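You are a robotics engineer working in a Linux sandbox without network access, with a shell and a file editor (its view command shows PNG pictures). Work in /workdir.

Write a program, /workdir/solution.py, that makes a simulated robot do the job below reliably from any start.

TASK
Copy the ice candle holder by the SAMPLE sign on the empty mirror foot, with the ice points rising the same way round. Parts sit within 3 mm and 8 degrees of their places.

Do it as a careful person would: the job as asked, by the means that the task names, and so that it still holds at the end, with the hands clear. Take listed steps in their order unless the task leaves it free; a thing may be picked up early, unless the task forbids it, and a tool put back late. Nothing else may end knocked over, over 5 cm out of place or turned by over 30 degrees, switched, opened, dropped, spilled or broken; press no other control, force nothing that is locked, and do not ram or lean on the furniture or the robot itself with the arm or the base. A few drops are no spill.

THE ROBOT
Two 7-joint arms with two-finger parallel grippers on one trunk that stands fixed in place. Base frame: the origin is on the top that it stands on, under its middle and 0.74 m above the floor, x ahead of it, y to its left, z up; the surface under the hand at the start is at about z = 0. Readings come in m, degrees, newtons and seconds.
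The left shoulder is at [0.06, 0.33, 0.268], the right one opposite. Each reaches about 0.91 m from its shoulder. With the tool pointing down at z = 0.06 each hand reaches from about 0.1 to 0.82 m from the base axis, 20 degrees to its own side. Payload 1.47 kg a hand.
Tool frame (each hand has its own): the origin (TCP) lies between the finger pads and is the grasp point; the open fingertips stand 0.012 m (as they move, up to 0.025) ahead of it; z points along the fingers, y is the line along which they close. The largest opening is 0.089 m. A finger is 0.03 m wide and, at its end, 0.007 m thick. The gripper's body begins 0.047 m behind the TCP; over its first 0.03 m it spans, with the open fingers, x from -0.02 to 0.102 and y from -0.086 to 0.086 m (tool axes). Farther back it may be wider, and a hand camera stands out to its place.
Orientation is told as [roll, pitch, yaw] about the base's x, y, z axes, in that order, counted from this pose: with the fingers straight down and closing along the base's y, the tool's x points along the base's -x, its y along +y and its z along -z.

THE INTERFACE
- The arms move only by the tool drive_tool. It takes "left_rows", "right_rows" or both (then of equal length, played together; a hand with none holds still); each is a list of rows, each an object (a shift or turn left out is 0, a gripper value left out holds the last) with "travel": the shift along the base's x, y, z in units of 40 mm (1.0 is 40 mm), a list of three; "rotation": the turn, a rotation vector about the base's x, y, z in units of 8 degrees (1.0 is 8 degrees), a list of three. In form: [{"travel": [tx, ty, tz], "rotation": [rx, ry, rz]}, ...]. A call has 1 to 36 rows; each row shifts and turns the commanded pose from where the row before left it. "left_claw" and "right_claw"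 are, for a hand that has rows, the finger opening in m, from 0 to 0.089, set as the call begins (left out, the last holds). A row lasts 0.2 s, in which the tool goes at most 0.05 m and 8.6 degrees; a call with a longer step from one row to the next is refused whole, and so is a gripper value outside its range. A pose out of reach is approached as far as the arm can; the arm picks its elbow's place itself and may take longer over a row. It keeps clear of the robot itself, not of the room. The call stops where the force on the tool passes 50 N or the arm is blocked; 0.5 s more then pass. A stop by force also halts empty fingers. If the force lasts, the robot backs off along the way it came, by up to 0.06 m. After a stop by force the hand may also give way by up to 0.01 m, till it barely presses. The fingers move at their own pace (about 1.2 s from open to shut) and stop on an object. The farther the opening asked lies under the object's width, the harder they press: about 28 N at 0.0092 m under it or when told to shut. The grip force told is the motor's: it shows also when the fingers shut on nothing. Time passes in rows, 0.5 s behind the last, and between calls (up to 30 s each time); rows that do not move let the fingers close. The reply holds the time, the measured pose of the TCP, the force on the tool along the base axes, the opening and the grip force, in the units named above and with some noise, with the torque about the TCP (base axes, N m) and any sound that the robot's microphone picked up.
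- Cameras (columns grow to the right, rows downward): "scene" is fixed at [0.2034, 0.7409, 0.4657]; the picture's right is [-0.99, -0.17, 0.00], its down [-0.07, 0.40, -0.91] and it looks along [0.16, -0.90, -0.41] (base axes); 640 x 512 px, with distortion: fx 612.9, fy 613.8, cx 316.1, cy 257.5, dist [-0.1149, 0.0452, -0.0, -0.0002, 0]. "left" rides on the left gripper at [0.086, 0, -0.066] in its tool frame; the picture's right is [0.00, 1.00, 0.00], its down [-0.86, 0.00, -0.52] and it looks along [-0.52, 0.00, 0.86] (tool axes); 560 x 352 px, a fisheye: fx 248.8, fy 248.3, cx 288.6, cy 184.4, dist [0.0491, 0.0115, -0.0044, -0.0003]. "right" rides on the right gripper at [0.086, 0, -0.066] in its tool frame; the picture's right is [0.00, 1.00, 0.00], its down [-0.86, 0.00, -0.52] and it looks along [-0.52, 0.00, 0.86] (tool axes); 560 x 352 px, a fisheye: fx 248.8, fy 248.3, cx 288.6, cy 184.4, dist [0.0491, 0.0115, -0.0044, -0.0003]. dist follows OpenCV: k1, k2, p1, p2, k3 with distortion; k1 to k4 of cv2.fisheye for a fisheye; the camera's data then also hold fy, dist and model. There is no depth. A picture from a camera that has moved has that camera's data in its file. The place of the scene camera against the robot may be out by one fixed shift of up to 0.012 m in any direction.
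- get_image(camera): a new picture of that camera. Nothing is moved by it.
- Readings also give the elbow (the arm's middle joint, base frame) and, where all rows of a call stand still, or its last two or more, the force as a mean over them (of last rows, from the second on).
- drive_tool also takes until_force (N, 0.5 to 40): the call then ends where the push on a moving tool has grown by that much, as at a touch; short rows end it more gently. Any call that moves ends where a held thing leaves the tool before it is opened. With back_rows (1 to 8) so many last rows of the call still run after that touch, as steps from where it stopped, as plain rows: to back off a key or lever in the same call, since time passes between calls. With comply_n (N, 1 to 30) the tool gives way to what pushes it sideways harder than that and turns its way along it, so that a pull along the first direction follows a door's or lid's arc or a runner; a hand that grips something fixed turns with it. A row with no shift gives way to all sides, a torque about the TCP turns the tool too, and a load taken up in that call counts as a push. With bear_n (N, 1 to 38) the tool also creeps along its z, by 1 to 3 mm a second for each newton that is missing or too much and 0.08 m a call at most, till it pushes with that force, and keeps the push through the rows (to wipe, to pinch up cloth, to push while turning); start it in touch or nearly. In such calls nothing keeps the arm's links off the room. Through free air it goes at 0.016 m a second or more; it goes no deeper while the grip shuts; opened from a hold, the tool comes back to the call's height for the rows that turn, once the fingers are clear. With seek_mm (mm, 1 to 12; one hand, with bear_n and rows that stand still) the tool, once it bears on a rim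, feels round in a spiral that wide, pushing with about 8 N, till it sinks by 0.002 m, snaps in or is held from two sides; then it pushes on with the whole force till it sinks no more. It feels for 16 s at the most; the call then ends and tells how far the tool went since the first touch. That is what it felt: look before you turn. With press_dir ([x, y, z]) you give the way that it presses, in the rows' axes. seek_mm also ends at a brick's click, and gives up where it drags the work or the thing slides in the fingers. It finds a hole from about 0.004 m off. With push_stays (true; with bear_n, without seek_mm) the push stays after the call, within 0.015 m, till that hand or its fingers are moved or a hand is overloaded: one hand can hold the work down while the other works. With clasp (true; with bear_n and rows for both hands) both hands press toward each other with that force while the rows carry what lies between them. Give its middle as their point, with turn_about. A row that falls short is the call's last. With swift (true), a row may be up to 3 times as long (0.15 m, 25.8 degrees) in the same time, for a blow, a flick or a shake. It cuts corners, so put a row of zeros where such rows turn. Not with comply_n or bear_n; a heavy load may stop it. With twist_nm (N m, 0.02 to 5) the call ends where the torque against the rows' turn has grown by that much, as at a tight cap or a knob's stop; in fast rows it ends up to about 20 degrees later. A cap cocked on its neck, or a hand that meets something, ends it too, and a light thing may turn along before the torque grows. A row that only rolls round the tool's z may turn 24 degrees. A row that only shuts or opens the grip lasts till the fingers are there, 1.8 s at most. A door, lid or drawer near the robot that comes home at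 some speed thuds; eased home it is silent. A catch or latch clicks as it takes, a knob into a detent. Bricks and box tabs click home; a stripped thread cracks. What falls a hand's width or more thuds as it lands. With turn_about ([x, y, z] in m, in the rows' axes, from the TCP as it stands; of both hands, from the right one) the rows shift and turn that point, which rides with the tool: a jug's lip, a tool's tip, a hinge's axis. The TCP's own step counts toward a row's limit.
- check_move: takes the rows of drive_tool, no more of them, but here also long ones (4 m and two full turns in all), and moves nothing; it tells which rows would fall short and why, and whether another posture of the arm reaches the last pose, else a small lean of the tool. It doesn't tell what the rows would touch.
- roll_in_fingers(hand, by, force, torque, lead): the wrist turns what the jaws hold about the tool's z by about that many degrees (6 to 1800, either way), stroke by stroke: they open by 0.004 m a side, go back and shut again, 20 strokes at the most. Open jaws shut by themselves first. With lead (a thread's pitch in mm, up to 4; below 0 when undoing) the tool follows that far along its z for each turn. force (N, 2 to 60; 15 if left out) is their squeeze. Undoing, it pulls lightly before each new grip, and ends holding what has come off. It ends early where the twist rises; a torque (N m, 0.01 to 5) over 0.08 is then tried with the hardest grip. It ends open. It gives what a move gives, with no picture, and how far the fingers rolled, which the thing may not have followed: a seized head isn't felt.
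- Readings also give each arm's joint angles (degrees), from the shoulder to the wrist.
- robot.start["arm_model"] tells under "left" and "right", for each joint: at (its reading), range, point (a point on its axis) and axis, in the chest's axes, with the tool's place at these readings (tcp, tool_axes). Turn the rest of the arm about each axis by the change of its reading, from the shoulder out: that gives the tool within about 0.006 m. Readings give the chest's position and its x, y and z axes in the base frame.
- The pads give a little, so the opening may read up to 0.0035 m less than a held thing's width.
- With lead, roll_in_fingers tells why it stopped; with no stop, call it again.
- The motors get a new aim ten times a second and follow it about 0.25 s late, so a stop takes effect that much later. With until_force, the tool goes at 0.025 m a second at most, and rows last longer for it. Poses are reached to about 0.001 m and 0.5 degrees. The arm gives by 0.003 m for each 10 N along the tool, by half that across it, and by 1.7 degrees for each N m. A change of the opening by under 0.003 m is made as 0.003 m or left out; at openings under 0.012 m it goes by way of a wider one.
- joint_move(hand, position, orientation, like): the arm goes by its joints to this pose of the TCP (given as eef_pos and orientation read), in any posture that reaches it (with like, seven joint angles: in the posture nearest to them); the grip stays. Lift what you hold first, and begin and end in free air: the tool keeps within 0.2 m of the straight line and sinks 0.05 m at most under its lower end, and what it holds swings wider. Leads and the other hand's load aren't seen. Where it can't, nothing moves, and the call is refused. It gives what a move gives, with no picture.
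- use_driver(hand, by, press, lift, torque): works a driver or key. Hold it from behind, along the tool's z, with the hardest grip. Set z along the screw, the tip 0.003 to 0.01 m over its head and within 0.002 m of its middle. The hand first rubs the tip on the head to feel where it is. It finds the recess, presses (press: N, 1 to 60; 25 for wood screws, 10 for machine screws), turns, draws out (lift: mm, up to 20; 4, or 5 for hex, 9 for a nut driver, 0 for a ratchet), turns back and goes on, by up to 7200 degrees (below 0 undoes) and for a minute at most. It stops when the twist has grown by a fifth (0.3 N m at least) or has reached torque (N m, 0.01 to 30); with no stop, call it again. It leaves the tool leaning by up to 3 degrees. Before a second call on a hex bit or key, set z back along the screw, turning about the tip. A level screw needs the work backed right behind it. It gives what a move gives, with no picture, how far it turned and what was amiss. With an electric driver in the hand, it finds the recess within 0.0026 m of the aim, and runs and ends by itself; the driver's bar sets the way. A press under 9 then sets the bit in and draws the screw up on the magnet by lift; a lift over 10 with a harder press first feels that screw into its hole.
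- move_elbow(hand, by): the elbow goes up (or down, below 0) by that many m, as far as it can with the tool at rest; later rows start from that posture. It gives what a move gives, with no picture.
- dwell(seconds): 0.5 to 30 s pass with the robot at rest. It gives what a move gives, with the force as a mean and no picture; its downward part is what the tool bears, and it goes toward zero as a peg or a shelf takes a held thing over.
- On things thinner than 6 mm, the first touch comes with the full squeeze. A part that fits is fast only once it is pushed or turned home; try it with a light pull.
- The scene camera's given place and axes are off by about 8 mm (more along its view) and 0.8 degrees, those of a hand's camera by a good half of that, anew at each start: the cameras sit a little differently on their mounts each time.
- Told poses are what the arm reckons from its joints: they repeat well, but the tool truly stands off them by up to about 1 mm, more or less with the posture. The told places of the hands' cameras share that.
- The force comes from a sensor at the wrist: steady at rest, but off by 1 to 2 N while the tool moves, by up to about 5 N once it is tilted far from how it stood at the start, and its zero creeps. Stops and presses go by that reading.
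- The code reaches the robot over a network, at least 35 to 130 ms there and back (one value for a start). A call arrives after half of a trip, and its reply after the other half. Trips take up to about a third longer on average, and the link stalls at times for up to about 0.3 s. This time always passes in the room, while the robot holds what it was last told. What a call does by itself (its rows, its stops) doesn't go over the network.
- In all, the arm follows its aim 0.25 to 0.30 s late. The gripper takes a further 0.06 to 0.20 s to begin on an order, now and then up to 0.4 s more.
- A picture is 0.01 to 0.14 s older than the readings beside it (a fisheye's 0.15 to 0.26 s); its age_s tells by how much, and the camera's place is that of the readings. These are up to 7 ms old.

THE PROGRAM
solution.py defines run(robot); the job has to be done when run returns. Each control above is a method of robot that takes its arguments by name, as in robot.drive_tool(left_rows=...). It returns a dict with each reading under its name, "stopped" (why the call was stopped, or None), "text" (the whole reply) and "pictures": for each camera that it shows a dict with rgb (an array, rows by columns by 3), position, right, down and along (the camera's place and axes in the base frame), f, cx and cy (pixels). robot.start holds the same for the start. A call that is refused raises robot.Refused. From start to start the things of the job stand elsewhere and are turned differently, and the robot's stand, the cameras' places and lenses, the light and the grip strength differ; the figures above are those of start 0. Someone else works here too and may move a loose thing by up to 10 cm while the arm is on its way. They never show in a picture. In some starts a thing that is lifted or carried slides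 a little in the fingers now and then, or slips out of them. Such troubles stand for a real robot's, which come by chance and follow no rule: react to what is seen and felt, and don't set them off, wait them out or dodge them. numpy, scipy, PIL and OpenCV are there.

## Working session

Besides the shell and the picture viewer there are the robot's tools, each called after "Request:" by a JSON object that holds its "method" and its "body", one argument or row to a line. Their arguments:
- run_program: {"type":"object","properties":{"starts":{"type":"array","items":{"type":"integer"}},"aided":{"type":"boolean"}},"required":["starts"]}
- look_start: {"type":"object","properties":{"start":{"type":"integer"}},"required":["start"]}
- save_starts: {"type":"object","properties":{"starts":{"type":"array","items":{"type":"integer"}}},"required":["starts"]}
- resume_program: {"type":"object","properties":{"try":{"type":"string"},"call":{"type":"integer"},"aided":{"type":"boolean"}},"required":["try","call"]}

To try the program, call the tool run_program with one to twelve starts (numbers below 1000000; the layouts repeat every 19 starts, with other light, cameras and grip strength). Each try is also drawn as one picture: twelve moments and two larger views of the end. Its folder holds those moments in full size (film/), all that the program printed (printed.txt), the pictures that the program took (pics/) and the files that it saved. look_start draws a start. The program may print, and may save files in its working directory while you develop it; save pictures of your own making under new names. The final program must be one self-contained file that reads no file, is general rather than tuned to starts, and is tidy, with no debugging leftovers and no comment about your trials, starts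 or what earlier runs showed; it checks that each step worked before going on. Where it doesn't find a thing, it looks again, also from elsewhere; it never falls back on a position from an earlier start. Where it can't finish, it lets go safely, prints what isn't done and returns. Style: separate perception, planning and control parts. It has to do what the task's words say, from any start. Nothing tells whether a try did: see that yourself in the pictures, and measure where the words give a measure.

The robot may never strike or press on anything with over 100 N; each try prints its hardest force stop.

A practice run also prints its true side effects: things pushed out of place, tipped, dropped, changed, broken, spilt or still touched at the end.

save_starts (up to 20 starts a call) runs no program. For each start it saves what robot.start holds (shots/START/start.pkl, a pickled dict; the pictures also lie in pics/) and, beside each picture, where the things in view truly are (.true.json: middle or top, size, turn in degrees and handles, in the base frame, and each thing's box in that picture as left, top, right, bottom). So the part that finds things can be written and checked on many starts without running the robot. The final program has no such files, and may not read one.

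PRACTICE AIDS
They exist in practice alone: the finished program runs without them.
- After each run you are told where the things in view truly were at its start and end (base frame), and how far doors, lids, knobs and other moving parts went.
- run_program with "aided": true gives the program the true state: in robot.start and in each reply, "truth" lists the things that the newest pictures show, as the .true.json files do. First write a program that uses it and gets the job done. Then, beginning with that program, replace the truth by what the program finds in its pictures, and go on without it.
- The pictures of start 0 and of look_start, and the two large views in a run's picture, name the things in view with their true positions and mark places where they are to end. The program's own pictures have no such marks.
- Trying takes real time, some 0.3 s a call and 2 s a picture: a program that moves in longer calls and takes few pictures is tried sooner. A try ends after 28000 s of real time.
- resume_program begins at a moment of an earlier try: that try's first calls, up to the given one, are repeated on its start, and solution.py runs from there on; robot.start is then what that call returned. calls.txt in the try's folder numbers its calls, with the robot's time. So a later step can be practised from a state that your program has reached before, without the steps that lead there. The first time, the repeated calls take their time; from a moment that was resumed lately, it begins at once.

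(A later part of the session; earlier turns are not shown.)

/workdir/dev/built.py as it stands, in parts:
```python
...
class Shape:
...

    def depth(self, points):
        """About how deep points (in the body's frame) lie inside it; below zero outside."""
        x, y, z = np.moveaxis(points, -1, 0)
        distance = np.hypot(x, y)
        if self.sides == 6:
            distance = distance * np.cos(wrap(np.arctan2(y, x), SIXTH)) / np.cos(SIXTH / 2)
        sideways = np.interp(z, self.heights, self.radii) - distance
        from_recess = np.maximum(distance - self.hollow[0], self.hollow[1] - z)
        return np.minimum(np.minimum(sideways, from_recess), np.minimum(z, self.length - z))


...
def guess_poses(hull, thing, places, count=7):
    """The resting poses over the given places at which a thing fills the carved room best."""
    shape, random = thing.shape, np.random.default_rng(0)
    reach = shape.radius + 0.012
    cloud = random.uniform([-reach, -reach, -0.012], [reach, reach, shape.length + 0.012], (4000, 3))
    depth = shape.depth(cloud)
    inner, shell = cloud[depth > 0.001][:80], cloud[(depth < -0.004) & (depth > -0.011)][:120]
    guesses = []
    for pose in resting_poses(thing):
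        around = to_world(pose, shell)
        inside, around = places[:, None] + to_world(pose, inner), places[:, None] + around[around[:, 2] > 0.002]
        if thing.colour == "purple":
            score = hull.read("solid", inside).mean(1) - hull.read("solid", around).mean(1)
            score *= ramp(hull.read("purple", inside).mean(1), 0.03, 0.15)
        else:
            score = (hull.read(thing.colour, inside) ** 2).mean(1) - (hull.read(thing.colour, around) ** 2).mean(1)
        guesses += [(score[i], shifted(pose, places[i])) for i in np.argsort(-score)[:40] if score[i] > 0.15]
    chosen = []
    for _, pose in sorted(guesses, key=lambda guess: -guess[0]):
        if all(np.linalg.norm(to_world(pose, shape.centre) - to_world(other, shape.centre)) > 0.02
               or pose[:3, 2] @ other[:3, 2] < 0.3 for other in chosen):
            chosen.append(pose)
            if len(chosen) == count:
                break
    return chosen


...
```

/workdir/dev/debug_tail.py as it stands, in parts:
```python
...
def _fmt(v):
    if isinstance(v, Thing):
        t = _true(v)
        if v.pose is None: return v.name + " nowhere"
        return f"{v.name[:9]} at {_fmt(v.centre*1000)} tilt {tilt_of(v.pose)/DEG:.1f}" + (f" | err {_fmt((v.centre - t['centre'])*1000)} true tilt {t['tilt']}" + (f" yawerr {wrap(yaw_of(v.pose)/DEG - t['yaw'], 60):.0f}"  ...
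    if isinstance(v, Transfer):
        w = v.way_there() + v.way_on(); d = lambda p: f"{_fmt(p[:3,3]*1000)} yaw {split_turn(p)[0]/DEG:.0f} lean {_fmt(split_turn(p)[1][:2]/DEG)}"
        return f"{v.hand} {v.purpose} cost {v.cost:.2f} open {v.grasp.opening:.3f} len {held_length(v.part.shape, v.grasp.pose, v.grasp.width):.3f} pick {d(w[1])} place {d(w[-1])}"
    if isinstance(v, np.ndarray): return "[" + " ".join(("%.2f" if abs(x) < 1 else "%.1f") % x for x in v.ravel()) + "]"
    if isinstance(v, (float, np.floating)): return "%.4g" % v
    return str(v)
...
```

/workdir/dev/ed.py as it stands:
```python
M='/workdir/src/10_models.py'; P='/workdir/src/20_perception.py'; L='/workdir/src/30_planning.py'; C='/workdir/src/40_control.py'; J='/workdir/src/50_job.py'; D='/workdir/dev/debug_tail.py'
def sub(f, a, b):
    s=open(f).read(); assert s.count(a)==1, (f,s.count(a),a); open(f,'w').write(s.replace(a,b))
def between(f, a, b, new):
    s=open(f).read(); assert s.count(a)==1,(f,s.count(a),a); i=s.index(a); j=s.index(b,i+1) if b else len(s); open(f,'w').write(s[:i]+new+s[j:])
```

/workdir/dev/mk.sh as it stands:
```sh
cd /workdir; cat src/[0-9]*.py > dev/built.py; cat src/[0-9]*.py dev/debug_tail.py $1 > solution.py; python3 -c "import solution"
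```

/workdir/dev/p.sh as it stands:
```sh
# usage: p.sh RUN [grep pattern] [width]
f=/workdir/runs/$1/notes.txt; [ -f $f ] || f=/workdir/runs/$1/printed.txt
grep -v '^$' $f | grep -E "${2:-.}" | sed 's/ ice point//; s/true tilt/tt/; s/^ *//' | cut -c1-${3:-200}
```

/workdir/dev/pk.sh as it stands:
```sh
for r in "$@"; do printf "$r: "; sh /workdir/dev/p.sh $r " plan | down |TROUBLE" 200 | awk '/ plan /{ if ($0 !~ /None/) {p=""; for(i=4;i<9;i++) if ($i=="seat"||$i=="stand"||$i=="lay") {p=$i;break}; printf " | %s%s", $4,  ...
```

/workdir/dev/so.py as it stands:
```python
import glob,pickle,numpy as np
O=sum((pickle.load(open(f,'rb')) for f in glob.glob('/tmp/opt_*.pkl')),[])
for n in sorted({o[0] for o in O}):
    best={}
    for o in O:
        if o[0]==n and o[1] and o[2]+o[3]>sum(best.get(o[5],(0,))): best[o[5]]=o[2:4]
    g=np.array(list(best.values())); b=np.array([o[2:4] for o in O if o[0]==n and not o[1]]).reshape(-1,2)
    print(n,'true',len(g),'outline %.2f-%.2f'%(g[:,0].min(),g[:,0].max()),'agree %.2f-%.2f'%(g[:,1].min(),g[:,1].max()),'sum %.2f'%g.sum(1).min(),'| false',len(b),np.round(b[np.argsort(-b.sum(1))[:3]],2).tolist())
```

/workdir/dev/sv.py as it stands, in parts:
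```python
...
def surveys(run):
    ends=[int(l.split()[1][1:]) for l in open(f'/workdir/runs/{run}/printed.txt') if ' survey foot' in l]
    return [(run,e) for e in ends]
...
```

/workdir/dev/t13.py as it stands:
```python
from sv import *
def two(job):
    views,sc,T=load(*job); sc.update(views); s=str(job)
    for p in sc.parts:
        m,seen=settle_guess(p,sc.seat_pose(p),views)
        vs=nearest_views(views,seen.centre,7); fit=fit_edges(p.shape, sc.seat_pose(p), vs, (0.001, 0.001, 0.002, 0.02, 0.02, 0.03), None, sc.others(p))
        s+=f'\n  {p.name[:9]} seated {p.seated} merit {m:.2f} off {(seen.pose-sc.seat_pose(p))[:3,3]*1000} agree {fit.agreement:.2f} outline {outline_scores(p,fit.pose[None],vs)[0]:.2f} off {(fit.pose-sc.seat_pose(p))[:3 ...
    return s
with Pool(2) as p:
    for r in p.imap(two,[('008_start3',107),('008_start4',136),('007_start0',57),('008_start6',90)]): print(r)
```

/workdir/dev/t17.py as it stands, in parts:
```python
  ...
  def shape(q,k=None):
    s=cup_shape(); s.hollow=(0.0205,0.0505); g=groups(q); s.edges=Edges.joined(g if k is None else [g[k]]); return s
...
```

```bash
cd /workdir/dev && export OMP_NUM_THREADS=1 && rm -f /tmp/opt_*.pkl; sed -i "s#open(f'/workdir/runs/{run}/printed.txt')#open((glob.glob(f'/workdir/runs/{run}/notes.txt')+[f'/workdir/runs/{run}/printed.txt'])[0])#" sv.py; python3 sv.py sv0 sv1 sv8 sv9 008_start{2,3,4,5,6,7}:0 009_start{10,11,12,13,14,15,16,17}:0; python3 so.py
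```

```text
('sv0', 0) 
   MISSING candle cup worst 1.3 blocks 4 16s
('sv1', 0)  worst 1.2 blocks 4 16s
('sv8', 0) 
   MISSING candle cup worst 1.0 blocks 4 18s
('sv9', 0)  worst 1.5 blocks 4 17s
('008_start2', 13) 
   MISSING candle cup worst 1.2 blocks 4 16s
('008_start3', 13)  worst 1.8 blocks 4 17s
('008_start4', 13) 
   MISSING candle cup worst 0.8 blocks 4 15s
('008_start5', 13) 
   MISSING candle cup worst 1.3 blocks 4 15s
('008_start6', 13) 
   MISSING candle cup worst 1.7 blocks 4 18s
('008_start7', 13)  worst 1.0 blocks 4 20s
('009_start10', 13) 
   MISSING candle cup worst 0.9 blocks 4 15s
('009_start11', 13) 
   MISSING candle cup worst 0.8 blocks 4 17s
('009_start12', 13)  worst 1.3 blocks 4 14s
('009_start13', 13) 
   MISSING candle cup worst 1.0 blocks 4 16s
('009_start14', 13) 
   MISSING candle cup worst 0.9 blocks 4 17s
('009_start15', 13)  worst 2.0 blocks 4 18s
('009_start16', 13)  worst 1.0 blocks 4 16s
('009_start17', 13)  worst 0.9 blocks 4 17s
102 mm te true 18 outline 0.71-0.93 agree 0.39-0.56 sum 1.14 | false 108 [[0.75, 0.44], [0.64, 0.43], [0.67, 0.37]]
42 mm cle true 18 outline 0.72-0.94 agree 0.34-0.64 sum 1.12 | false 108 [[0.74, 0.41], [0.73, 0.39], [0.71, 0.39]]
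54 mm tea true 18 outline 0.92-1.00 agree 0.42-0.60 sum 1.37 | false 103 [[0.86, 0.47], [0.85, 0.41], [0.79, 0.46]]
66 mm cle true 18 outline 0.67-0.97 agree 0.33-0.60 sum 1.08 | false 107 [[0.87, 0.37], [0.72, 0.4], [0.61, 0.4]]
78 mm tea true 18 outline 0.82-1.00 agree 0.43-0.61 sum 1.34 | false 104 [[0.88, 0.5], [0.85, 0.43], [0.68, 0.45]]
90 mm cle true 18 outline 0.71-0.87 agree 0.36-0.53 sum 1.10 | false 108 [[0.64, 0.39], [0.55, 0.43], [0.63, 0.35]]
candle cu true 8 outline 0.47-0.68 agree 0.48-0.64 sum 0.95 | false 118 [[0.4, 0.23], [0.35, 0.26], [0.39, 0.22]]
tea light true 18 outline 0.67-0.85 agree 0.58-0.77 sum 1.31 | false 108 [[0.74, 0.42], [0.65, 0.47], [0.66, 0.46]]
```

```bash
cd /workdir/dev && export OMP_NUM_THREADS=1 && cat > /tmp/e4.py <<'EOF'
from ed import *
sub(M,'''    def depth(self, points):
        """About how deep points (in the body's frame) lie inside it; below zero outside."""''','''    def depth(self, points, filled=False):
        """About how deep points (in the body's frame) lie inside it, or in its filled recess; below zero outside."""''')
sub(M,'from_recess = np.maximum(distance','from_recess = np.inf if filled else np.maximum(distance')
sub(P,'depth = shape.depth(cloud)','depth = shape.depth(cloud, filled=True)')
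EOF
PYTHONPATH=. python3 /tmp/e4.py; rm -f /tmp/opt_*.pkl; python3 sv.py sv0 sv1 sv8 sv9 008_start{3,4,5,6,7}:0 008_start2 009_start{10,11,12,13,14,15,16,17}:0; python3 so.py
```

```text
('sv0', 0)  worst 1.3 blocks 4 16s
('sv1', 0)  worst 1.2 blocks 4 17s
('sv8', 0)  worst 1.0 blocks 4 18s
('sv9', 0)  worst 1.5 blocks 4 18s
('008_start3', 13)  worst 1.8 blocks 4 15s
('008_start4', 13)  worst 0.8 blocks 4 15s
('008_start5', 13)  worst 1.3 blocks 4 22s
('008_start6', 13)  worst 1.7 blocks 4 19s
('008_start7', 13)  worst 1.0 blocks 4 20s
('008_start2', 13)  worst 1.2 blocks 4 20s
('008_start2', 27)  worst 1.3 blocks 4 17s
('008_start2', 41)  worst 0.9 blocks 4 15s
('008_start2', 55)  worst 1.4 blocks 4 19s
('008_start2', 70)  worst 1.3 blocks 4 17s
('008_start2', 84)  worst 0.9 blocks 4 17s
('008_start2', 99)  worst 1.2 blocks 4 18s
('008_start2', 114)  worst 1.3 blocks 4 19s
('009_start10', 13)  worst 1.0 blocks 4 16s
('009_start11', 13)  worst 0.8 blocks 4 16s
('009_start12', 13)  worst 1.3 blocks 4 15s
('009_start13', 13)  worst 1.0 blocks 4 18s
('009_start14', 13)  worst 0.9 blocks 4 17s
('009_start15', 13)  worst 2.0 blocks 4 17s
('009_start16', 13)  worst 1.0 blocks 4 18s
('009_start17', 13)  worst 0.9 blocks 4 18s
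102 mm te true 25 outline 0.71-0.96 agree 0.39-0.56 sum 1.14 | false 150 [[0.75, 0.44], [0.64, 0.43], [0.67, 0.37]]
42 mm cle true 25 outline 0.72-0.94 agree 0.34-0.64 sum 1.12 | false 150 [[0.74, 0.41], [0.7, 0.43], [0.71, 0.42]]
54 mm tea true 25 outline 0.92-1.00 agree 0.42-0.60 sum 1.37 | false 134 [[0.91, 0.45], [0.86, 0.47], [0.9, 0.41]]
66 mm cle true 25 outline 0.58-0.97 agree 0.33-0.60 sum 1.08 | false 149 [[0.87, 0.37], [0.72, 0.4], [0.61, 0.4]]
78 mm tea true 25 outline 0.82-1.00 agree 0.43-0.61 sum 1.34 | false 146 [[0.88, 0.5], [0.85, 0.43], [0.68, 0.45]]
90 mm cle true 25 outline 0.71-0.90 agree 0.36-0.53 sum 1.10 | false 150 [[0.64, 0.39], [0.55, 0.43], [0.63, 0.35]]
candle cu true 25 outline 0.47-0.68 agree 0.48-0.65 sum 0.95 | false 150 [[0.4, 0.23], [0.33, 0.29], [0.46, 0.16]]
tea light true 25 outline 0.67-0.85 agree 0.58-0.77 sum 1.31 | false 150 [[0.74, 0.42], [0.72, 0.4], [0.65, 0.47]]
```

```bash
cd /workdir/dev && export OMP_NUM_THREADS=1 && (python3 t8.py 2 9 > /tmp/a.txt & python3 t8.py 8 7; wait; cat /tmp/a.txt) | sed 's/array//g' | cut -c1-150 | awk '/show/{s=$0; sub(/\), .*/,"",s); next}{print $0, s}'; python3 t13.py | cut -c1-150 | grep -v False; sh mk.sh
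```

```text
== start 8 18.424941778182983 
42 mm cle seat 53 244 0.8s left 3.01 0.038 [170.2  72.2  50.1] yaw 164 lean [-0.  0.] -> [273.7 -30.3  60.5] yaw 179 lean [0. 0.]    show [([-60.,  90.]
54 mm tea seat 78 684 0.8s left 2.90 0.038 [165.  195.9  48.6] yaw 155 lean [  0. -15.] -> [324.5  -7.5  67. ] yaw 179 lean [  0. -15.]    show [([-90.,  60.]
66 mm cle lay 25 1266 4.3s left 8.35 0.041 [ 142.4 -223.5   30.2] yaw 178 lean [  0.7 -19.1] -> [331.7 202.8  37.8] yaw 60 lean [  0. -20.]    show [([0., 0.]
66 mm cle stand 150 6972 14.2s left 3.56 0.041 [344.7 225.3  38.8] yaw -120 lean [  0. -30.] -> [452.  232.8  42.5] yaw 90 lean [ 0. 60.]    show [([ 90., -30.]
66 mm cle seat 104 918 0.8s left 1.27 0.038 [452. 212.  65.] yaw 180 lean [0. 0.] -> [356.8 -32.2  75.5] yaw 179 lean [0. 0.]    show [([-150.,   90.]
78 mm tea seat 68 748 0.7s right 2.72 0.038 [131.3  -1.7  67.6] yaw 147 lean [ -0. -15.] -> [359.9 -87.9  86. ] yaw 119 lean [ -0. -15.]    show [([-150.,   90.]
candle cu seat 71 1042 0.7s right 1.85 0.064 [ 389.4 -353.1   79.4] yaw 179 lean [-0. -0.] -> [314.7 -55.3  90.7] yaw 179 lean [0. 0.]    show [([-120.,  -30.]
tea light seat 90 1104 0.9s right 3.63 0.056 [ 454.  -152.2   41.3] yaw -130 lean [-0. -0.] -> [314.7 -55.3 103.1] yaw -121 lean [ 0. -0.]    show [([-150.,  -30.]
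90 mm cle seat 108 654 0.8s right 2.32 0.038 [ 252.8 -299.5   91.6] yaw 177 lean [ -0. -15.] -> [ 317.8 -110.9   98. ] yaw 119 lean [ -0. -15.]    show [([-150.,   60.]
102 mm te seat 120 974 0.8s right 1.40 0.038 [ 246.9 -179.1  105.1] yaw -63 lean [0. 0.] -> [272.6 -78.3 111.5] yaw -61 lean [ 0. -0.]    show [([  30., -120.]
== start 7 16.938097953796387    show [([  30., -120.]
42 mm cle seat 68 256 0.8s right 2.98 0.038 [180.6 173.1  42.1] yaw -163 lean [0. 0.] -> [322.   45.8  60.5] yaw 180 lean [-0.  0.]    show [([-60., -30.]
54 mm tea seat 90 764 1.0s left 2.58 0.038 [252.8 298.5  60.6] yaw -166 lean [  0. -15.] -> [372.3  69.8  71. ] yaw 180 lean [ -0. -15.]    show [([-60.,  60.]
66 mm cle seat 92 842 0.9s right 1.85 0.038 [ 233.1 -167.7   65.1] yaw -104 lean [0. 0.] -> [405.1  45.8  75.5] yaw -120 lean [0. 0.]    show [([-150.,  -30.]
78 mm tea seat 122 1044 0.7s left 1.01 0.038 [249.6  78.6  77.2] yaw 74 lean [0. 0.] -> [405.1  -2.2  87.5] yaw 60 lean [-0. -0.]    show [([150.,  30.]
candle cu seat 70 1028 0.6s right 1.92 0.064 [ 387.8 -271.7   79.7] yaw -174 lean [ 0. -0.] -> [363.5  21.8  90.7] yaw 180 lean [-0.  0.]    show [([-120.,  -30.]
tea light seat 144 1152 1.0s right 3.99 0.056 [ 478.4 -270.    41.4] yaw -145 lean [ 0. -0.] -> [363.5  21.8 103.1] yaw -150 lean [-0.  0.]    show [([-120.,  -30.]
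90 mm cle seat 117 660 0.8s right 2.37 0.038 [ 306.5 -228.3   91.7] yaw 150 lean [  0. -15.] -> [367.8 -33.8  98. ] yaw 120 lean [ -0. -15.]    show [([-150.,  -30.]
102 mm te seat 120 974 0.7s right 1.06 0.038 [ 298.7 -103.2  105.1] yaw -61 lean [0. 0.] -> [321.9  -2.2 111.5] yaw -60 lean [0. 0.]    show [([  30., -120.]
== start 2 17.083173513412476    show [([  30., -120.]
42 mm cle lay 14 816 2.6s left 9.44 0.033 [159.7  64.7  34.1] yaw 168 lean [0.3 0.3] -> [337.  163.9  41.1] yaw 60 lean [-0. -0.]    show [([0., 0.]
42 mm cle stand 72 5054 10.9s left 4.02 0.041 [350.3 186.9  35.7] yaw 60 lean [-0. 60.] -> [359.3 251.2  33.6] yaw 150 lean [ -0. -30.]    show [([0., 0.]
42 mm cle seat 80 276 0.8s left 2.35 0.038 [344. 260.  42.] yaw 120 lean [0. 0.] -> [283.4 -71.8  60.5] yaw 121 lean [-0.  0.]    show [([-120.,  150.]
54 mm tea lay 54 2854 5.8s left 5.55 0.041 [141.5 102.2  29.5] yaw -173 lean [  0.1 -15.6] -> [344.7 177.3  37.8] yaw 60 lean [  0. -20.]    show [([0., 0.]
54 mm tea stand 105 6532 11.1s left 3.65 0.041 [351.1 188.2  37.6] yaw 60 lean [-0. 50.] -> [344.  279.6  41.1] yaw -90 lean [  0. -40.]    show [([ 150., -150.]
54 mm tea seat 102 824 0.7s left 1.33 0.038 [344. 260.  45.] yaw 180 lean [0. 0.] -> [324.6 -47.3  63.5] yaw -179 lean [0. 0.]    show [([-120.,   90.]
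66 mm cle seat 18 182 0.6s right 5.42 0.038 [ 154.6 -291.1   62. ] yaw -147 lean [0. 0.] -> [366.5 -70.7  80.5] yaw -119 lean [0. 0.]    show [([-150.,  -30.]
78 mm tea seat 95 1008 0.6s right 2.05 0.038 [152.1 -21.1  67.6] yaw 152 lean [  0. -15.] -> [ 371.6 -126.1   86. ] yaw 121 lean [ -0. -15.]    show [([-150.,   30.]
candle cu seat 72 1056 0.6s right 1.57 0.064 [ 442.3 -138.7   79.6] yaw -176 lean [-0.  0.] -> [325.3 -95.3  90.7] yaw -179 lean [0. 0.]    show [([-120.,    0.]
tea light seat 144 1152 0.8s right 3.69 0.056 [ 434.  -307.    41.3] yaw -120 lean [-0.  0.] -> [325.3 -95.3 103.1] yaw -104 lean [0. 0.]    show [([-150.,    0.]
90 mm cle seat 108 654 0.8s right 2.28 0.038 [ 273.  -341.5   91.5] yaw -180 lean [  0. -15.] -> [ 330.4 -150.7   98. ] yaw 121 lean [ -0. -15.]    show [([-150.,   90.]
102 mm te seat 120 974 0.7s right 1.72 0.038 [ 262.5 -221.4  105. ] yaw -61 lean [-0. -0.] -> [ 284.  -119.8  111.5] yaw -59 lean [ 0. -0.]    show [([  30., -120.]
== start 9 16.15738010406494    show [([  30., -120.]
42 mm cle seat 13 90 0.7s left 5.77 0.038 [193.7 108.9  40.7] yaw 83 lean [ -0. -15.] -> [318.7 -70.3  59. ] yaw 0 lean [  0. -15.]    show [([90., 30.]
54 mm tea stand 99 6516 12.0s left 5.00 0.041 [179.2 145.1  32. ] yaw 9 lean [ -2.5 -30.9] -> [402.8 194.7  37.5] yaw 60 lean [ 0. 60.]    show [([30., 30.]
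54 mm tea seat 86 724 0.8s left 1.27 0.038 [392. 176.  53.] yaw -150 lean [0. 0.] -> [368.9 -46.   63.5] yaw -180 lean [-0.  0.]    show [([-90.,  30.]
66 mm cle seat 75 718 0.8s right 2.98 0.038 [ 253.4 -260.5   65.2] yaw -114 lean [-0.  0.] -> [410.6 -69.7  75.5] yaw -120 lean [0. 0.]    show [([ 120., -150.]
78 mm tea seat 117 1044 0.7s right 1.32 0.038 [221.   47.4  77.2] yaw -100 lean [0. 0.] -> [ 410.9 -117.7   87.5] yaw -120 lean [0. 0.]    show [([ 120., -120.]
candle cu seat 68 1000 0.7s right 1.75 0.064 [ 409.  -331.1   79.8] yaw 174 lean [0. 0.] -> [369.2 -94.   90.7] yaw -180 lean [-0.  0.]    show [([-120.,  -30.]
tea light seat 74 624 1.0s right 3.56 0.056 [ 475.1 -136.3   41.4] yaw -164 lean [ 0. -0.] -> [369.2 -94.  103.1] yaw -180 lean [-0.  0.]    show [([-120.,  -30.]
90 mm cle seat 113 660 0.7s right 2.23 0.038 [ 310.5 -347.6   91.7] yaw 122 lean [ -0. -15.] -> [ 373.9 -149.5   98. ] yaw 120 lean [ -0. -15.]    show [([-150.,   60.]
102 mm te seat 120 974 0.7s right 0.94 0.038 [ 305.6 -219.7  105.2] yaw -59 lean [ 0. -0.] -> [ 327.7 -118.2  111.5] yaw -60 lean [0. 0.]    show [([  30., -120.]
('008_start3', 107)
  42 mm cle seated True merit 0.59 off [0.9  0.19 0.13] agree 0.35 outline 0.17 off [0.99 0.2  0.89]
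  54 mm tea seated True merit 1.44 off [ 0.68  0.3  -0.04] agree 0.48 outline 0.92 off [ 0.58  0.17 -0.2 ]
  66 mm cle seated True merit 0.93 off [ 0.55 -0.44 -0.  ] agree 0.39 outline 0.52 off [ 0.38 -0.59  0.1 ]
  78 mm tea seated True merit 1.37 off [-0.04 -0.38 -0.03] agree 0.50 outline 0.85 off [-0.33  0.29 -0.31]
('008_start4', 136)
  42 mm cle seated True merit 0.60 off [ 0.6  -0.71  0.02] agree 0.34 outline 0.17 off [ 0.94 -0.54  0.22]
  54 mm tea seated True merit 1.29 off [ 0.83 -0.28  0.01] agree 0.43 outline 0.83 off [ 0.73 -0.42  0.06]
  78 mm tea seated True merit 1.35 off [ 0.12 -0.66  0.09] agree 0.51 outline 0.89 off [-0.05 -0.42  0.54]
('007_start0', 57)
  42 mm cle seated True merit 0.61 off [0.35 0.01 0.01] agree 0.36 outline 0.20 off [ 0.55 -0.37  0.22]
  54 mm tea seated True merit 1.36 off [ 0.45 -0.05  0.04] agree 0.49 outline 0.88 off [ 0.06 -0.12  0.25]
  66 mm cle seated True merit 0.93 off [ 0.29 -0.07  0.09] agree 0.45 outline 0.46 off [-0.36 -0.32  0.32]
  78 mm tea seated True merit 1.43 off [ 0.47 -0.33  0.07] agree 0.56 outline 0.91 off [0.24 0.02 0.26]
('008_start6', 90)
  42 mm cle seated True merit 0.32 off [-10.9   -3.17   0.01] agree 0.38 outline 0.14 off [ 0.46 -0.34  0.85]
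  54 mm tea seated True merit 1.39 off [ 0.95 -0.43 -0.02] agree 0.46 outline 0.92 off [ 1.15 -0.41 -0.08]
  66 mm cle seated True merit 0.96 off [ 0.27 -0.13  0.05] agree 0.44 outline 0.51 off [0.31 0.09 0.34]
  78 mm tea seated True merit 1.37 off [ 0.06 -0.51  0.06] agree 0.54 outline 0.85 off [-0.35 -0.32  0.23]
```

Request:
{"method": "run_program", "body": {
  "starts": [10,12,15,2,5,8],
  "aided": true
}}

```text
start 10: the program ran to its end; ended at 642 s after 382 calls; force stops 0; side effects: none; picture: runs/010_start10/film.png
truly, at the start (base frame, m): empty mirror foot middle [0.363, 0.015, 0.02], turned -90.0 degrees; stemmed candle cup middle [0.445, -0.302, 0.031], turned 148.0 degrees; purple tea light middle [0.387, -0.215, 0.028], turned -15.0 degrees; clear ice point middle [0.184, 0.217, 0.021], turned 44.0 degrees; teal ice point middle [0.171, 0.268, 0.027], turned 48.0 degrees; clear ice point middle [0.225, -0.156, 0.041], turned -130.0 degrees; teal ice point middle [0.188, 0.113, 0.039], turned -62.0 degrees; clear ice point middle [0.298, -0.23, 0.057], turned -90.0 degrees; teal ice point middle [0.298, -0.11, 0.063], turned -90.0 degrees; finished ice candle holder middle [0.453, 0.18, 0.064], turned -90.0 degrees; sample sign middle [0.338, 0.21, 0.022], turned -90.0 degrees; left ice rack middle [0.263, 0.18, 0.016], turned -90.0 degrees; goblet stand middle [0.413, -0.12, 0.018], turned -90.0 degrees; right ice rack middle [0.298, -0.17, 0.016], turned -90.0 degrees; blue project board middle [0.373, 0.015, 0.004], turned -90.0 degrees
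truly, at the end (base frame, m): empty mirror foot middle [0.363, 0.015, 0.02], turned -90.0 degrees; stemmed candle cup middle [0.363, 0.015, 0.05], turned 148.0 degrees; purple tea light middle [0.363, 0.016, 0.09], turned -13.0 degrees; clear ice point middle [0.321, 0.04, 0.04], turned 30.0 degrees; teal ice point middle [0.362, 0.063, 0.046], turned 90.0 degrees; clear ice point middle [0.404, 0.039, 0.052], turned -149.0 degrees; teal ice point middle [0.404, -0.009, 0.058], turned -30.0 degrees; clear ice point middle [0.363, -0.033, 0.064], turned -91.0 degrees; teal ice point middle [0.321, -0.009, 0.07], turned 30.0 degrees; finished ice candle holder middle [0.453, 0.18, 0.064], turned -90.0 degrees; sample sign middle [0.338, 0.21, 0.022], turned -90.0 degrees; right ice rack middle [0.298, -0.17, 0.016], turned -90.0 degrees; left ice rack middle [0.263, 0.18, 0.016], turned -90.0 degrees
real 609 s, 107 pictures Setback: the 102 mm teal ice point slipped out of the fingers. | Setback: the 102 mm teal ice point slipped out of the fingers. | The candle holder is built.

start 12: the program ran to its end; ended at 874 s after 573 calls; force stops 0; side effects: none; picture: runs/010_start12/film.png
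truly, at the start (base frame, m): empty mirror foot middle [0.37, -0.065, 0.02], turned -87.0 degrees; stemmed candle cup middle [0.482, -0.33, 0.039], turned 118.0 degrees; purple tea light middle [0.496, -0.211, 0.028], turned 78.0 degrees; clear ice point middle [0.171, 0.1, 0.01], turned 53.0 degrees; teal ice point middle [0.161, 0.178, 0.01], turned -53.0 degrees; clear ice point middle [0.185, -0.31, 0.01], turned 98.0 degrees; teal ice point middle [0.324, 0.029, 0.047], turned -75.0 degrees; clear ice point middle [0.318, -0.314, 0.057], turned -87.0 degrees; teal ice point middle [0.312, -0.194, 0.063], turned -87.0 degrees; finished ice candle holder middle [0.451, 0.104, 0.064], turned -87.0 degrees; sample sign middle [0.334, 0.128, 0.022], turned -87.0 degrees; left ice rack middle [0.261, 0.094, 0.016], turned -87.0 degrees; goblet stand middle [0.427, -0.198, 0.018], turned -87.0 degrees; right ice rack middle [0.315, -0.254, 0.016], turned -87.0 degrees; blue project board middle [0.38, -0.065, 0.004], turned -87.0 degrees
truly, at the end (base frame, m): empty mirror foot middle [0.37, -0.065, 0.02], turned -87.0 degrees; stemmed candle cup middle [0.37, -0.066, 0.05], turned 120.0 degrees; purple tea light middle [0.371, -0.065, 0.09], turned 82.0 degrees; clear ice point middle [0.327, -0.044, 0.04], turned -87.0 degrees; teal ice point middle [0.367, -0.017, 0.046], turned -87.0 degrees; clear ice point middle [0.41, -0.039, 0.052], turned -26.0 degrees; teal ice point middle [0.413, -0.087, 0.058], turned -87.0 degrees; clear ice point middle [0.372, -0.114, 0.064], turned -87.0 degrees; teal ice point middle [0.329, -0.092, 0.07], turned -88.0 degrees; right ice rack middle [0.314, -0.254, 0.016], turned -87.0 degrees; goblet stand middle [0.427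, -0.198, 0.018], turned -87.0 degrees; red tape gun middle [0.162, 0.599, 0.029], turned 10.0 degrees
real 884 s, 135 pictures Setback: the 90 mm clear ice point slipped out of the fingers. | Setback: the 66 mm clear ice point slipped out of the fingers. | The candle holder is built.

start 15: the program ran to its end; ended at 672 s after 383 calls; force stops 0; side effects: none; picture: runs/010_start15/film.png
truly, at the start (base frame, m): empty mirror foot middle [0.375, 0.002, 0.02], turned -88.0 degrees; stemmed candle cup middle [0.481, -0.203, 0.039], turned -139.0 degrees; purple tea light middle [0.405, -0.265, 0.028], turned -30.0 degrees; clear ice point middle [0.189, 0.154, 0.021], turned 81.0 degrees; teal ice point middle [0.193, 0.223, 0.027], turned 121.0 degrees; clear ice point middle [0.206, -0.165, 0.033], turned 41.0 degrees; teal ice point middle [0.174, 0.113, 0.01], turned -103.0 degrees; clear ice point middle [0.317, -0.245, 0.057], turned -88.0 degrees; teal ice point middle [0.314, -0.125, 0.063], turned -88.0 degrees; finished ice candle holder middle [0.46, 0.169, 0.064], turned -88.0 degrees; goblet stand middle [0.429, -0.132, 0.018], turned -88.0 degrees; right ice rack middle [0.315, -0.185, 0.016], turned -88.0 degrees; sample sign middle [0.344, 0.196, 0.022], turned -88.0 degrees; left ice rack middle [0.27, 0.164, 0.016], turned -88.0 degrees; blue project board middle [0.385, 0.002, 0.004], turned -88.0 degrees
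truly, at the end (base frame, m): empty mirror foot middle [0.375, 0.002, 0.02], turned -89.0 degrees; stemmed candle cup middle [0.375, 0.003, 0.05], turned -125.0 degrees; purple tea light middle [0.375, 0.004, 0.09], turned -31.0 degrees; clear ice point middle [0.333, 0.025, 0.04], turned 92.0 degrees; teal ice point middle [0.374, 0.051, 0.046], turned 151.0 degrees; clear ice point middle [0.416, 0.027, 0.052], turned 31.0 degrees; teal ice point middle [0.417, -0.021, 0.058], turned -88.0 degrees; clear ice point middle [0.376, -0.046, 0.064], turned -88.0 degrees; teal ice point middle [0.334, -0.022, 0.07], turned -89.0 degrees; finished ice candle holder middle [0.46, 0.169, 0.064], turned -88.0 degrees; sample sign middle [0.344, 0.196, 0.022], turned -88.0 degrees; right ice rack middle [0.315, -0.185, 0.016], turned -88.0 degrees; goblet stand middle [0.429, -0.132, 0.018], turned -88.0 degrees; left ice rack middle [0.27, 0.164, 0.016], turned -88.0 degrees
real 658 s, 101 pictures Setback: the 90 mm clear ice point slipped out of the fingers. | The candle holder is built.

start 2: the program ran to its end; ended at 908 s after 607 calls; force stops 0; side effects: none; picture: runs/010_start2/film.png
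truly, at the start (base frame, m): empty mirror foot middle [0.325, -0.096, 0.02], turned -89.0 degrees; stemmed candle cup middle [0.442, -0.139, 0.039], turned -177.0 degrees; purple tea light middle [0.433, -0.307, 0.028], turned -104.0 degrees; clear ice point middle [0.145, 0.068, 0.01], turned 122.0 degrees; teal ice point middle [0.145, 0.103, 0.01], turned -82.0 degrees; clear ice point middle [0.154, -0.291, 0.033], turned -178.0 degrees; teal ice point middle [0.144, -0.017, 0.039], turned -180.0 degrees; clear ice point middle [0.264, -0.342, 0.057], turned -89.0 degrees; teal ice point middle [0.262, -0.222, 0.063], turned -89.0 degrees; finished ice candle holder middle [0.413, 0.07, 0.064], turned -89.0 degrees; blue project board middle [0.335, -0.096, 0.004], turned -89.0 degrees; goblet stand middle [0.377, -0.23, 0.018], turned -89.0 degrees; sample sign middle [0.298, 0.099, 0.022], turned -89.0 degrees; right ice rack middle [0.263, -0.282, 0.016], turned -89.0 degrees; left ice rack middle [0.223, 0.068, 0.016], turned -89.0 degrees
truly, at the end (base frame, m): empty mirror foot middle [0.326, -0.096, 0.02], turned -89.0 degrees; stemmed candle cup middle [0.326, -0.096, 0.05], turned -174.0 degrees; purple tea light middle [0.326, -0.095, 0.09], turned -97.0 degrees; clear ice point middle [0.284, -0.072, 0.04], turned -89.0 degrees; teal ice point middle [0.326, -0.048, 0.046], turned 31.0 degrees; clear ice point middle [0.367, -0.071, 0.052], turned 150.0 degrees; teal ice point middle [0.368, -0.12, 0.058], turned 151.0 degrees; clear ice point middle [0.326, -0.144, 0.064], turned -150.0 degrees; teal ice point middle [0.285, -0.12, 0.07], turned -89.0 degrees; goblet stand middle [0.377, -0.23, 0.018], turned -89.0 degrees; right ice rack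 middle [0.263, -0.282, 0.016], turned -89.0 degrees; red tape gun middle [0.112, 0.599, 0.029], turned 10.0 degrees
real 916 s, 146 pictures Setback: the fingers did not close on the 42 mm clear ice point. | Setback: the 42 mm clear ice point slipped out of the fingers. | Setback: the 54 mm teal ice point is no longer where it was. | The candle holder is built.

start 5: the program ran to its end; ended at 481 s after 279 calls; force stops 0; side effects: none; picture: runs/010_start5/film.png
truly, at the start (base frame, m): empty mirror foot middle [0.405, -0.014, 0.02], turned 87.0 degrees; stemmed candle cup middle [0.464, -0.29, 0.039], turned -57.0 degrees; purple tea light middle [0.511, -0.131, 0.028], turned -126.0 degrees; clear ice point middle [0.177, 0.153, 0.01], turned 101.0 degrees; teal ice point middle [0.241, 0.284, 0.035], turned 135.0 degrees; clear ice point middle [0.227, -0.201, 0.041], turned 168.0 degrees; teal ice point middle [0.223, 0.075, 0.047], turned -49.0 degrees; clear ice point middle [0.315, -0.267, 0.057], turned -87.0 degrees; teal ice point middle [0.308, -0.147, 0.063], turned -87.0 degrees; goblet stand middle [0.424, -0.151, 0.018], turned -87.0 degrees; right ice rack middle [0.312, -0.207, 0.016], turned -87.0 degrees; finished ice candle holder middle [0.446, 0.151, 0.064], turned -87.0 degrees; blue project board middle [0.376, -0.018, 0.004], turned -87.0 degrees; sample sign middle [0.33, 0.174, 0.022], turned -87.0 degrees; left ice rack middle [0.256, 0.14, 0.016], turned -87.0 degrees
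truly, at the end (base frame, m): empty mirror foot middle [0.405, -0.014, 0.02], turned 87.0 degrees; stemmed candle cup middle [0.405, -0.015, 0.05], turned -59.0 degrees; purple tea light middle [0.406, -0.015, 0.09], turned -132.0 degrees; clear ice point middle [0.365, 0.012, 0.04], turned 147.0 degrees; teal ice point middle [0.407, 0.034, 0.046], turned 87.0 degrees; clear ice point middle [0.448, 0.007, 0.052], turned 87.0 degrees; teal ice point middle [0.445, -0.041, 0.058], turned -33.0 degrees; clear ice point middle [0.402, -0.063, 0.064], turned -93.0 degrees; teal ice point middle [0.362, -0.036, 0.07], turned -94.0 degrees; right ice rack middle [0.311, -0.207, 0.016], turned -87.0 degrees; finished ice candle holder middle [0.446, 0.151, 0.064], turned -87.0 degrees; sample sign middle [0.33, 0.174, 0.022], turned -87.0 degrees; goblet stand middle [0.424, -0.151, 0.018], turned -87.0 degrees; red tape gun middle [0.162, 0.649, 0.029], turned 10.0 degrees
real 479 s, 73 pictures The candle holder is built.

start 8: the program ran to its end; ended at 740 s after 432 calls; force stops 0; side effects: none; picture: runs/010_start8/film.png
truly, at the start (base frame, m): empty mirror foot middle [0.315, -0.056, 0.02], turned -91.0 degrees; stemmed candle cup middle [0.389, -0.353, 0.039], turned 31.0 degrees; purple tea light middle [0.453, -0.152, 0.028], turned -170.0 degrees; clear ice point middle [0.17, 0.072, 0.029], turned -107.0 degrees; teal ice point middle [0.157, 0.199, 0.027], turned -116.0 degrees; clear ice point middle [0.118, -0.223, 0.01], turned 88.0 degrees; teal ice point middle [0.124, 0.003, 0.039], turned 116.0 degrees; clear ice point middle [0.244, -0.299, 0.057], turned -91.0 degrees; teal ice point middle [0.247, -0.179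, 0.063], turned -91.0 degrees; finished ice candle holder middle [0.409, 0.107, 0.064], turned -91.0 degrees; sample sign middle [0.294, 0.14, 0.022], turned -91.0 degrees; goblet stand middle [0.362, -0.192, 0.018], turned -91.0 degrees; blue project board middle [0.325, -0.056, 0.004], turned -91.0 degrees; left ice rack middle [0.219, 0.112, 0.016], turned -91.0 degrees; right ice rack middle [0.245, -0.239, 0.016], turned -91.0 degrees
truly, at the end (base frame, m): empty mirror foot middle [0.313, -0.055, 0.02], turned -90.0 degrees; stemmed candle cup middle [0.314, -0.055, 0.05], turned 36.0 degrees; purple tea light middle [0.315, -0.054, 0.09], turned -160.0 degrees; clear ice point middle [0.272, -0.03, 0.04], turned -90.0 degrees; teal ice point middle [0.314, -0.007, 0.046], turned -90.0 degrees; clear ice point middle [0.355, -0.031, 0.052], turned -150.0 degrees; teal ice point middle [0.355, -0.079, 0.058], turned 90.0 degrees; clear ice point middle [0.313, -0.103, 0.064], turned -149.0 degrees; teal ice point middle [0.272, -0.078, 0.07], turned -90.0 degrees; goblet stand middle [0.362, -0.192, 0.018], turned -91.0 degrees; right ice rack middle [0.245, -0.239, 0.016], turned -91.0 degrees
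real 758 s, 103 pictures Setback: the left arm was stopped on its way. | The candle holder is built.
```

```bash
cd /workdir && sh dev/pk.sh $(ls runs | grep ^010); for s in 10 12 15 2; do echo == $s; grep -B7 -E "TROUBLE" runs/010_start$s/notes.txt | grep -v -E " found | elbow|foot " | sed 's/ ice point//; s/true tilt/tt/; s/^ *//' | cut -c1-190; done
```

```text
010_start10:  | 42 8.6 8.6 9.1 8.2 0.7 | 54 0.8 | 66 8.7 8.7 9.0 0.9 | 78 0.5 | candle 0.6 | tea 2.4 | 90 0.4 | 102 !the_fingers | 102/stand !the_fingers | 102 0.7
010_start12:  | 42/lay 0.2 | 42/stand 0.7 | 42 8.6 1.2 | 54/lay 0.3 | 54/stand -0.2 | 54 0.5 | 90/stand !the_fingers | 90/stand 0.4 | 66/lay !the_fingers | 66/stand 0.1 | 66 0.6 | 78 0.1 | candle 0.7 | tea 1.7 | 90 2.3 | 102 0.5
010_start15:  | 42 9.5 9.6 9.0 9.8 7.3 -0.1 | 54 7.9 7.5 8.0 8.0 0.3 | 66 3.3 3.3 | 78/lay -0.2 | 78/stand 0.6 | 78 7.8 0.2 | candle 0.9 | tea 1.3 | 90 !the_fingers | 90 0.2 | 102 -0.1
010_start2:  | 42/lay !mm_clear | 42/lay !the_fingers | 42/lay 1.0 | 42/stand !it_was 0.3 | 42 0.4 | 54/lay 0.8 | 54/stand 0.4 | 54 8.4 8.3 9.9 9.1 9.3 9.4 8.0 0.7 | 102/stand 0.1 | 66 0.6 | 78 0.2 | candle 0.4 | tea 1.2 | 90 0.3 | 102 0.1
010_start5:  | 42/stand -0.4 | 42 0.5 | 54 0.7 | 66 0.7 | 78 0.5 | candle 0.7 | tea 3.2 3.2 | 90 0.8 | 102 8.0 0.6
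010_start8:  | 42 7.9 7.7 9.4 8.3 8.3 9.3 0.4 | 54 0.8 | 66/lay !its_way | 66/lay 2.1 | 66/stand 0.5 | 66 8.5 8.4 9.3 8.2 8.2 9.3 8.1 8.0 8.6 8.5 8.4 8.1 8.2 8.2 9.0 8.1 8.1 10.2 10.0 10.0 8.5 0.6 | 78 0.0 | candle 0.4 | tea 1.9 | 90 0.4 | 102 7.9 0.4
== 10
409 v62 down [-0.30 -0.55 0.43]
413 v63 plan 102 mm teal seat 974 right seat cost 1.05 open 0.038 len 0.022 pick [296.6 -108.5 105.0] yaw -74 lean [-0.00 -0.00] place [320.0 -7.6 111.5] yaw -61 lean [-0.00 0.00]
419 v64 close 0.9662 0.6204 102 mm te at [297.5 -109.4 63.0] tilt 0.0 | err [-0.51 0.64 0.05] tt 0 yawerr -1 up [-0.00 -0.00 1.00]
422 v65 close 0.8357 0.6164 102 mm te at [297.5 -109.4 63.1] tilt 0.0 | err [-0.45 0.64 0.11] tt 0 yawerr -1 up [0.00 0.00 1.00]
429 v65 grip 0.02 0.02 [-0.15 0.46 0.70] [-0.20 0.10 0.20]
431 v65 stopped stopped in row 6 (right hand): the held thing left the tool; the commanded pose is now the measured one [-0.20 -0.10 0.10] [0.00 -0.04 0.00]
431 v65 TROUBLE the 102 mm teal slipped out of the fingers
--
495 v79 plan 102 mm teal stand 2250 right stand cost 6.48 open 0.033 len 0.013 pick [263.8 -2.6 38.7] yaw 134 lean [-0.49 19.4] place [392.0 -239.7 103.5] yaw 90 lean [0.00 -70.0]
498 v80 close 0.9329 0.6793 102 mm te at [294.3 -34.9 18.6] tilt 87.4 | err [-0.73 0.12 0.63] tt 90 up [-1.00 0.00 0.04]
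502 v81 close 0.7974 0.7011 102 mm te at [294.1 -34.8 19.1] tilt 89.5 | err [-0.90 0.24 1.1] tt 90 up [-0.51 0.86 0.01]
509 v81 grip 0.0232 0.02309 [0.09 0.22 -0.08] [0.50 0.10 -0.40]
516 v82 in hand [-1.6 0.10 4.4] [-0.28 -2.9 -0.07] 0.4056 0.6513 0.0232 102 mm te at [332.7 -128.1 187.6] tilt 2.7 | err [-0.31 -0.15 1.6] tt 2 yawerr -2
518 v83 SOUND heard: thud
520 v83 stopped stopped in row 5 (right hand): the held thing left the tool; the commanded pose is now the measured one [-0.70 0.20 -1.0] [0.10 -0.02 -0.08]
520 v83 TROUBLE the 102 mm teal slipped out of the fingers
== 12
357 v49 plan 66 mm clear ['stand', 'lay'] 1780 None
357 v49 plan 90 mm clear ['seat'] 0 None
357 v49 plan 90 mm clear stand 7980 right stand cost 0.77 open 0.038 len 0.022 pick [318.3 -314.2 93.1] yaw -117 lean [-0.00 0.00] place [404.0 -292.0 89.0] yaw -120 lean [0.00 0.00]
365 v50 close 0.7648 0.5065 90 mm cle at [317.6 -314.0 57.1] tilt 0.0 | err [-0.41 0.01 0.15] tt 0 yawerr -1 up [-0.00 0.00 1.0]
368 v51 close 0.805 0.5322 90 mm cle at [318.0 -314.0 57.3] tilt 0.0 | err [0.03 0.04 0.26] tt 0 yawerr -1 up [-0.00 0.00 1.0]
375 v51 grip 0.02 0.02 [-0.13 0.16 -0.05] [-0.30 -0.20 0.10]
376 v51 stopped stopped in row 6 (right hand): the held thing left the tool; the commanded pose is now the measured one [-0.20 -0.30 -0.20] [0.05 -0.02 0.00]
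376 v51 TROUBLE the 90 mm clear slipped out of the fingers
--
485 v71 check right 6 right hand would fall short: row 3, 6 (row 3: the arm would meet the robot's body; short by 0.019 m and 5.0 degrees; another postu
485 v71 check right 6 right hand would fall short: row 3 (row 3: the arm would meet the robot's body; short by 0.014 m and 4.0 degrees; another posture 
495 v72 close 0.8586 0.7107 66 mm cle at [185.5 -310.9 10.6] tilt 90.1 | err [0.49 -0.93 0.61] tt 90 up [-1.00 -0.01 -0.00]
498 v73 close 0.8249 0.7158 66 mm cle at [185.6 -310.9 11.0] tilt 90.3 | err [0.60 -0.86 0.99] tt 90 up [-1.00 0.01 -0.01]
505 v73 grip 0.0232 0.02309 [-0.28 0.05 -0.11] [0.00 -0.80 -0.60]
508 v73 SOUND heard: thud
510 v73 stopped stopped in row 8 (right hand): the held thing left the tool; the commanded pose is now the measured one [0.30 -0.20 -0.40] [0.02 0.03 0.01]
510 v73 TROUBLE the 66 mm clear slipped out of the fingers
== 15
488 v69 plan 90 mm clear seat 660 right seat cost 2.32 open 0.038 len 0.022 pick [323.6 -252.7 91.7] yaw 122 lean [-0.00 -15.0] place [382.0 -51.8 98.0] yaw 122 lean [-0.00 -15.0]
492 v70 close 0.9495 0.6198 90 mm cle at [319.0 -245.8 57.1] tilt 0.0 | err [2.0 -0.84 0.13] tt 0 yawerr 1 up [0.00 0.00 1.0]
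495 v71 close 0.851 0.4935 90 mm cle at [318.6 -246.5 57.3] tilt 0.0 | err [1.6 -1.5 0.28] tt 0 yawerr 1 up [0.00 0.00 1.00]
503 v71 grip 0.0201 0.02 [0.65 -0.27 -0.71] [-0.30 0.00 0.30]
506 v71 SOUND heard: thud
508 v71 stopped stopped in row 4 (right hand): the held thing left the tool; the commanded pose is now the measured one [-0.20 -0.30 0.20] [0.05 -0.02 0.00]
508 v71 TROUBLE the 90 mm clear slipped out of the fingers
== 2
75 v13 plan 42 mm clear lay 1086 left lay cost 9.18 open 0.033 len 0.009 pick [158.9 65.3 36.7] yaw 168 lean [0.99 -9.0] place [337.3 164.5 43.1] yaw 60 lean [0.00 -10.0]
80 v14 close 0.9947 0.6781 42 mm cle at [146.3 66.7 12.8] tilt 89.3 | err [1.3 -1.3 2.8] tt 90 up [-1.00 0.00 0.01]
83 v15 close 0.8828 0.6106 42 mm cle at [146.0 67.4 10.9] tilt 90.9 | err [0.95 -0.60 0.93] tt 90 up [-1.00 0.03 -0.02]
90 v15 grip 0.0151 0.02309 [0.77 -2.5 4.9] [-1.4 0.70 12.6]
93 v15 TROUBLE the fingers did not close on the 42 mm clear
--
164 v29 plan 42 mm clear lay 560 left lay cost 9.13 open 0.033 len 0.022 pick [157.7 62.7 33.9] yaw 172 lean [0.38 1.1] place [331.9 169.0 40.9] yaw 30 lean [0.00 -0.00]
168 v30 close 0.982 0.6987 42 mm cle at [143.9 64.2 11.7] tilt 90.7 | err [0.90 -0.78 1.7] tt 90 up [-1.00 0.01 -0.01]
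172 v31 close 0.9034 0.6548 42 mm cle at [143.7 64.6 11.0] tilt 90.9 | err [0.68 -0.44 1.0] tt 90 up [-1.00 0.00 -0.02]
178 v31 grip 0.0204 0.02309 [0.13 -0.84 1.7] [-1.2 0.20 5.6]
179 v31 stopped stopped in row 3 (left hand): the held thing left the tool; the commanded pose is now the measured one [-0.20 -0.20 -0.20] [0.04 -0.02 -0.01]
179 v31 TROUBLE the 42 mm clear slipped out of the fingers
--
283 v50 stopped  [-0.20 -0.10 0.00] [0.01 -0.05 -0.01]
283 v50 down [0.27 -0.08 0.96]
288 v51 plan 42 mm clear stand 5040 left stand cost 4.02 open 0.041 len 0.015 pick [350.3 186.9 35.7] yaw 60 lean [-0.00 60.0] place [359.3 251.2 33.6] yaw 150 lean [-0.00 -30.0]
298 v52 close 0.9973 0.6507 42 mm cle at [343.8 176.7 18.8] tilt 90.2 | err [-1.2 -0.34 0.80] tt 90 up [-0.98 0.18 -0.00]
303 v53 close 0.9741 0.6088 42 mm cle at [344.6 176.6 18.0] tilt 90.9 | err [-0.36 -0.43 0.04] tt 90 up [-0.51 0.86 -0.02]
309 v53 grip 0.0231 0.02309 [0.13 -0.09 1.0] [-0.40 -0.20 -0.30]
317 v54 in hand [-0.01 0.49 -0.02] [-0.00 -0.04 -0.00] 0.7402 0.7397 0.0231 42 mm cle at [344.4 259.5 159.2] tilt 0.3 | err [-0.63 -0.55 0.22] tt 1 yawerr -1
325 v56 TROUBLE the 54 mm teal is no longer where it was
```

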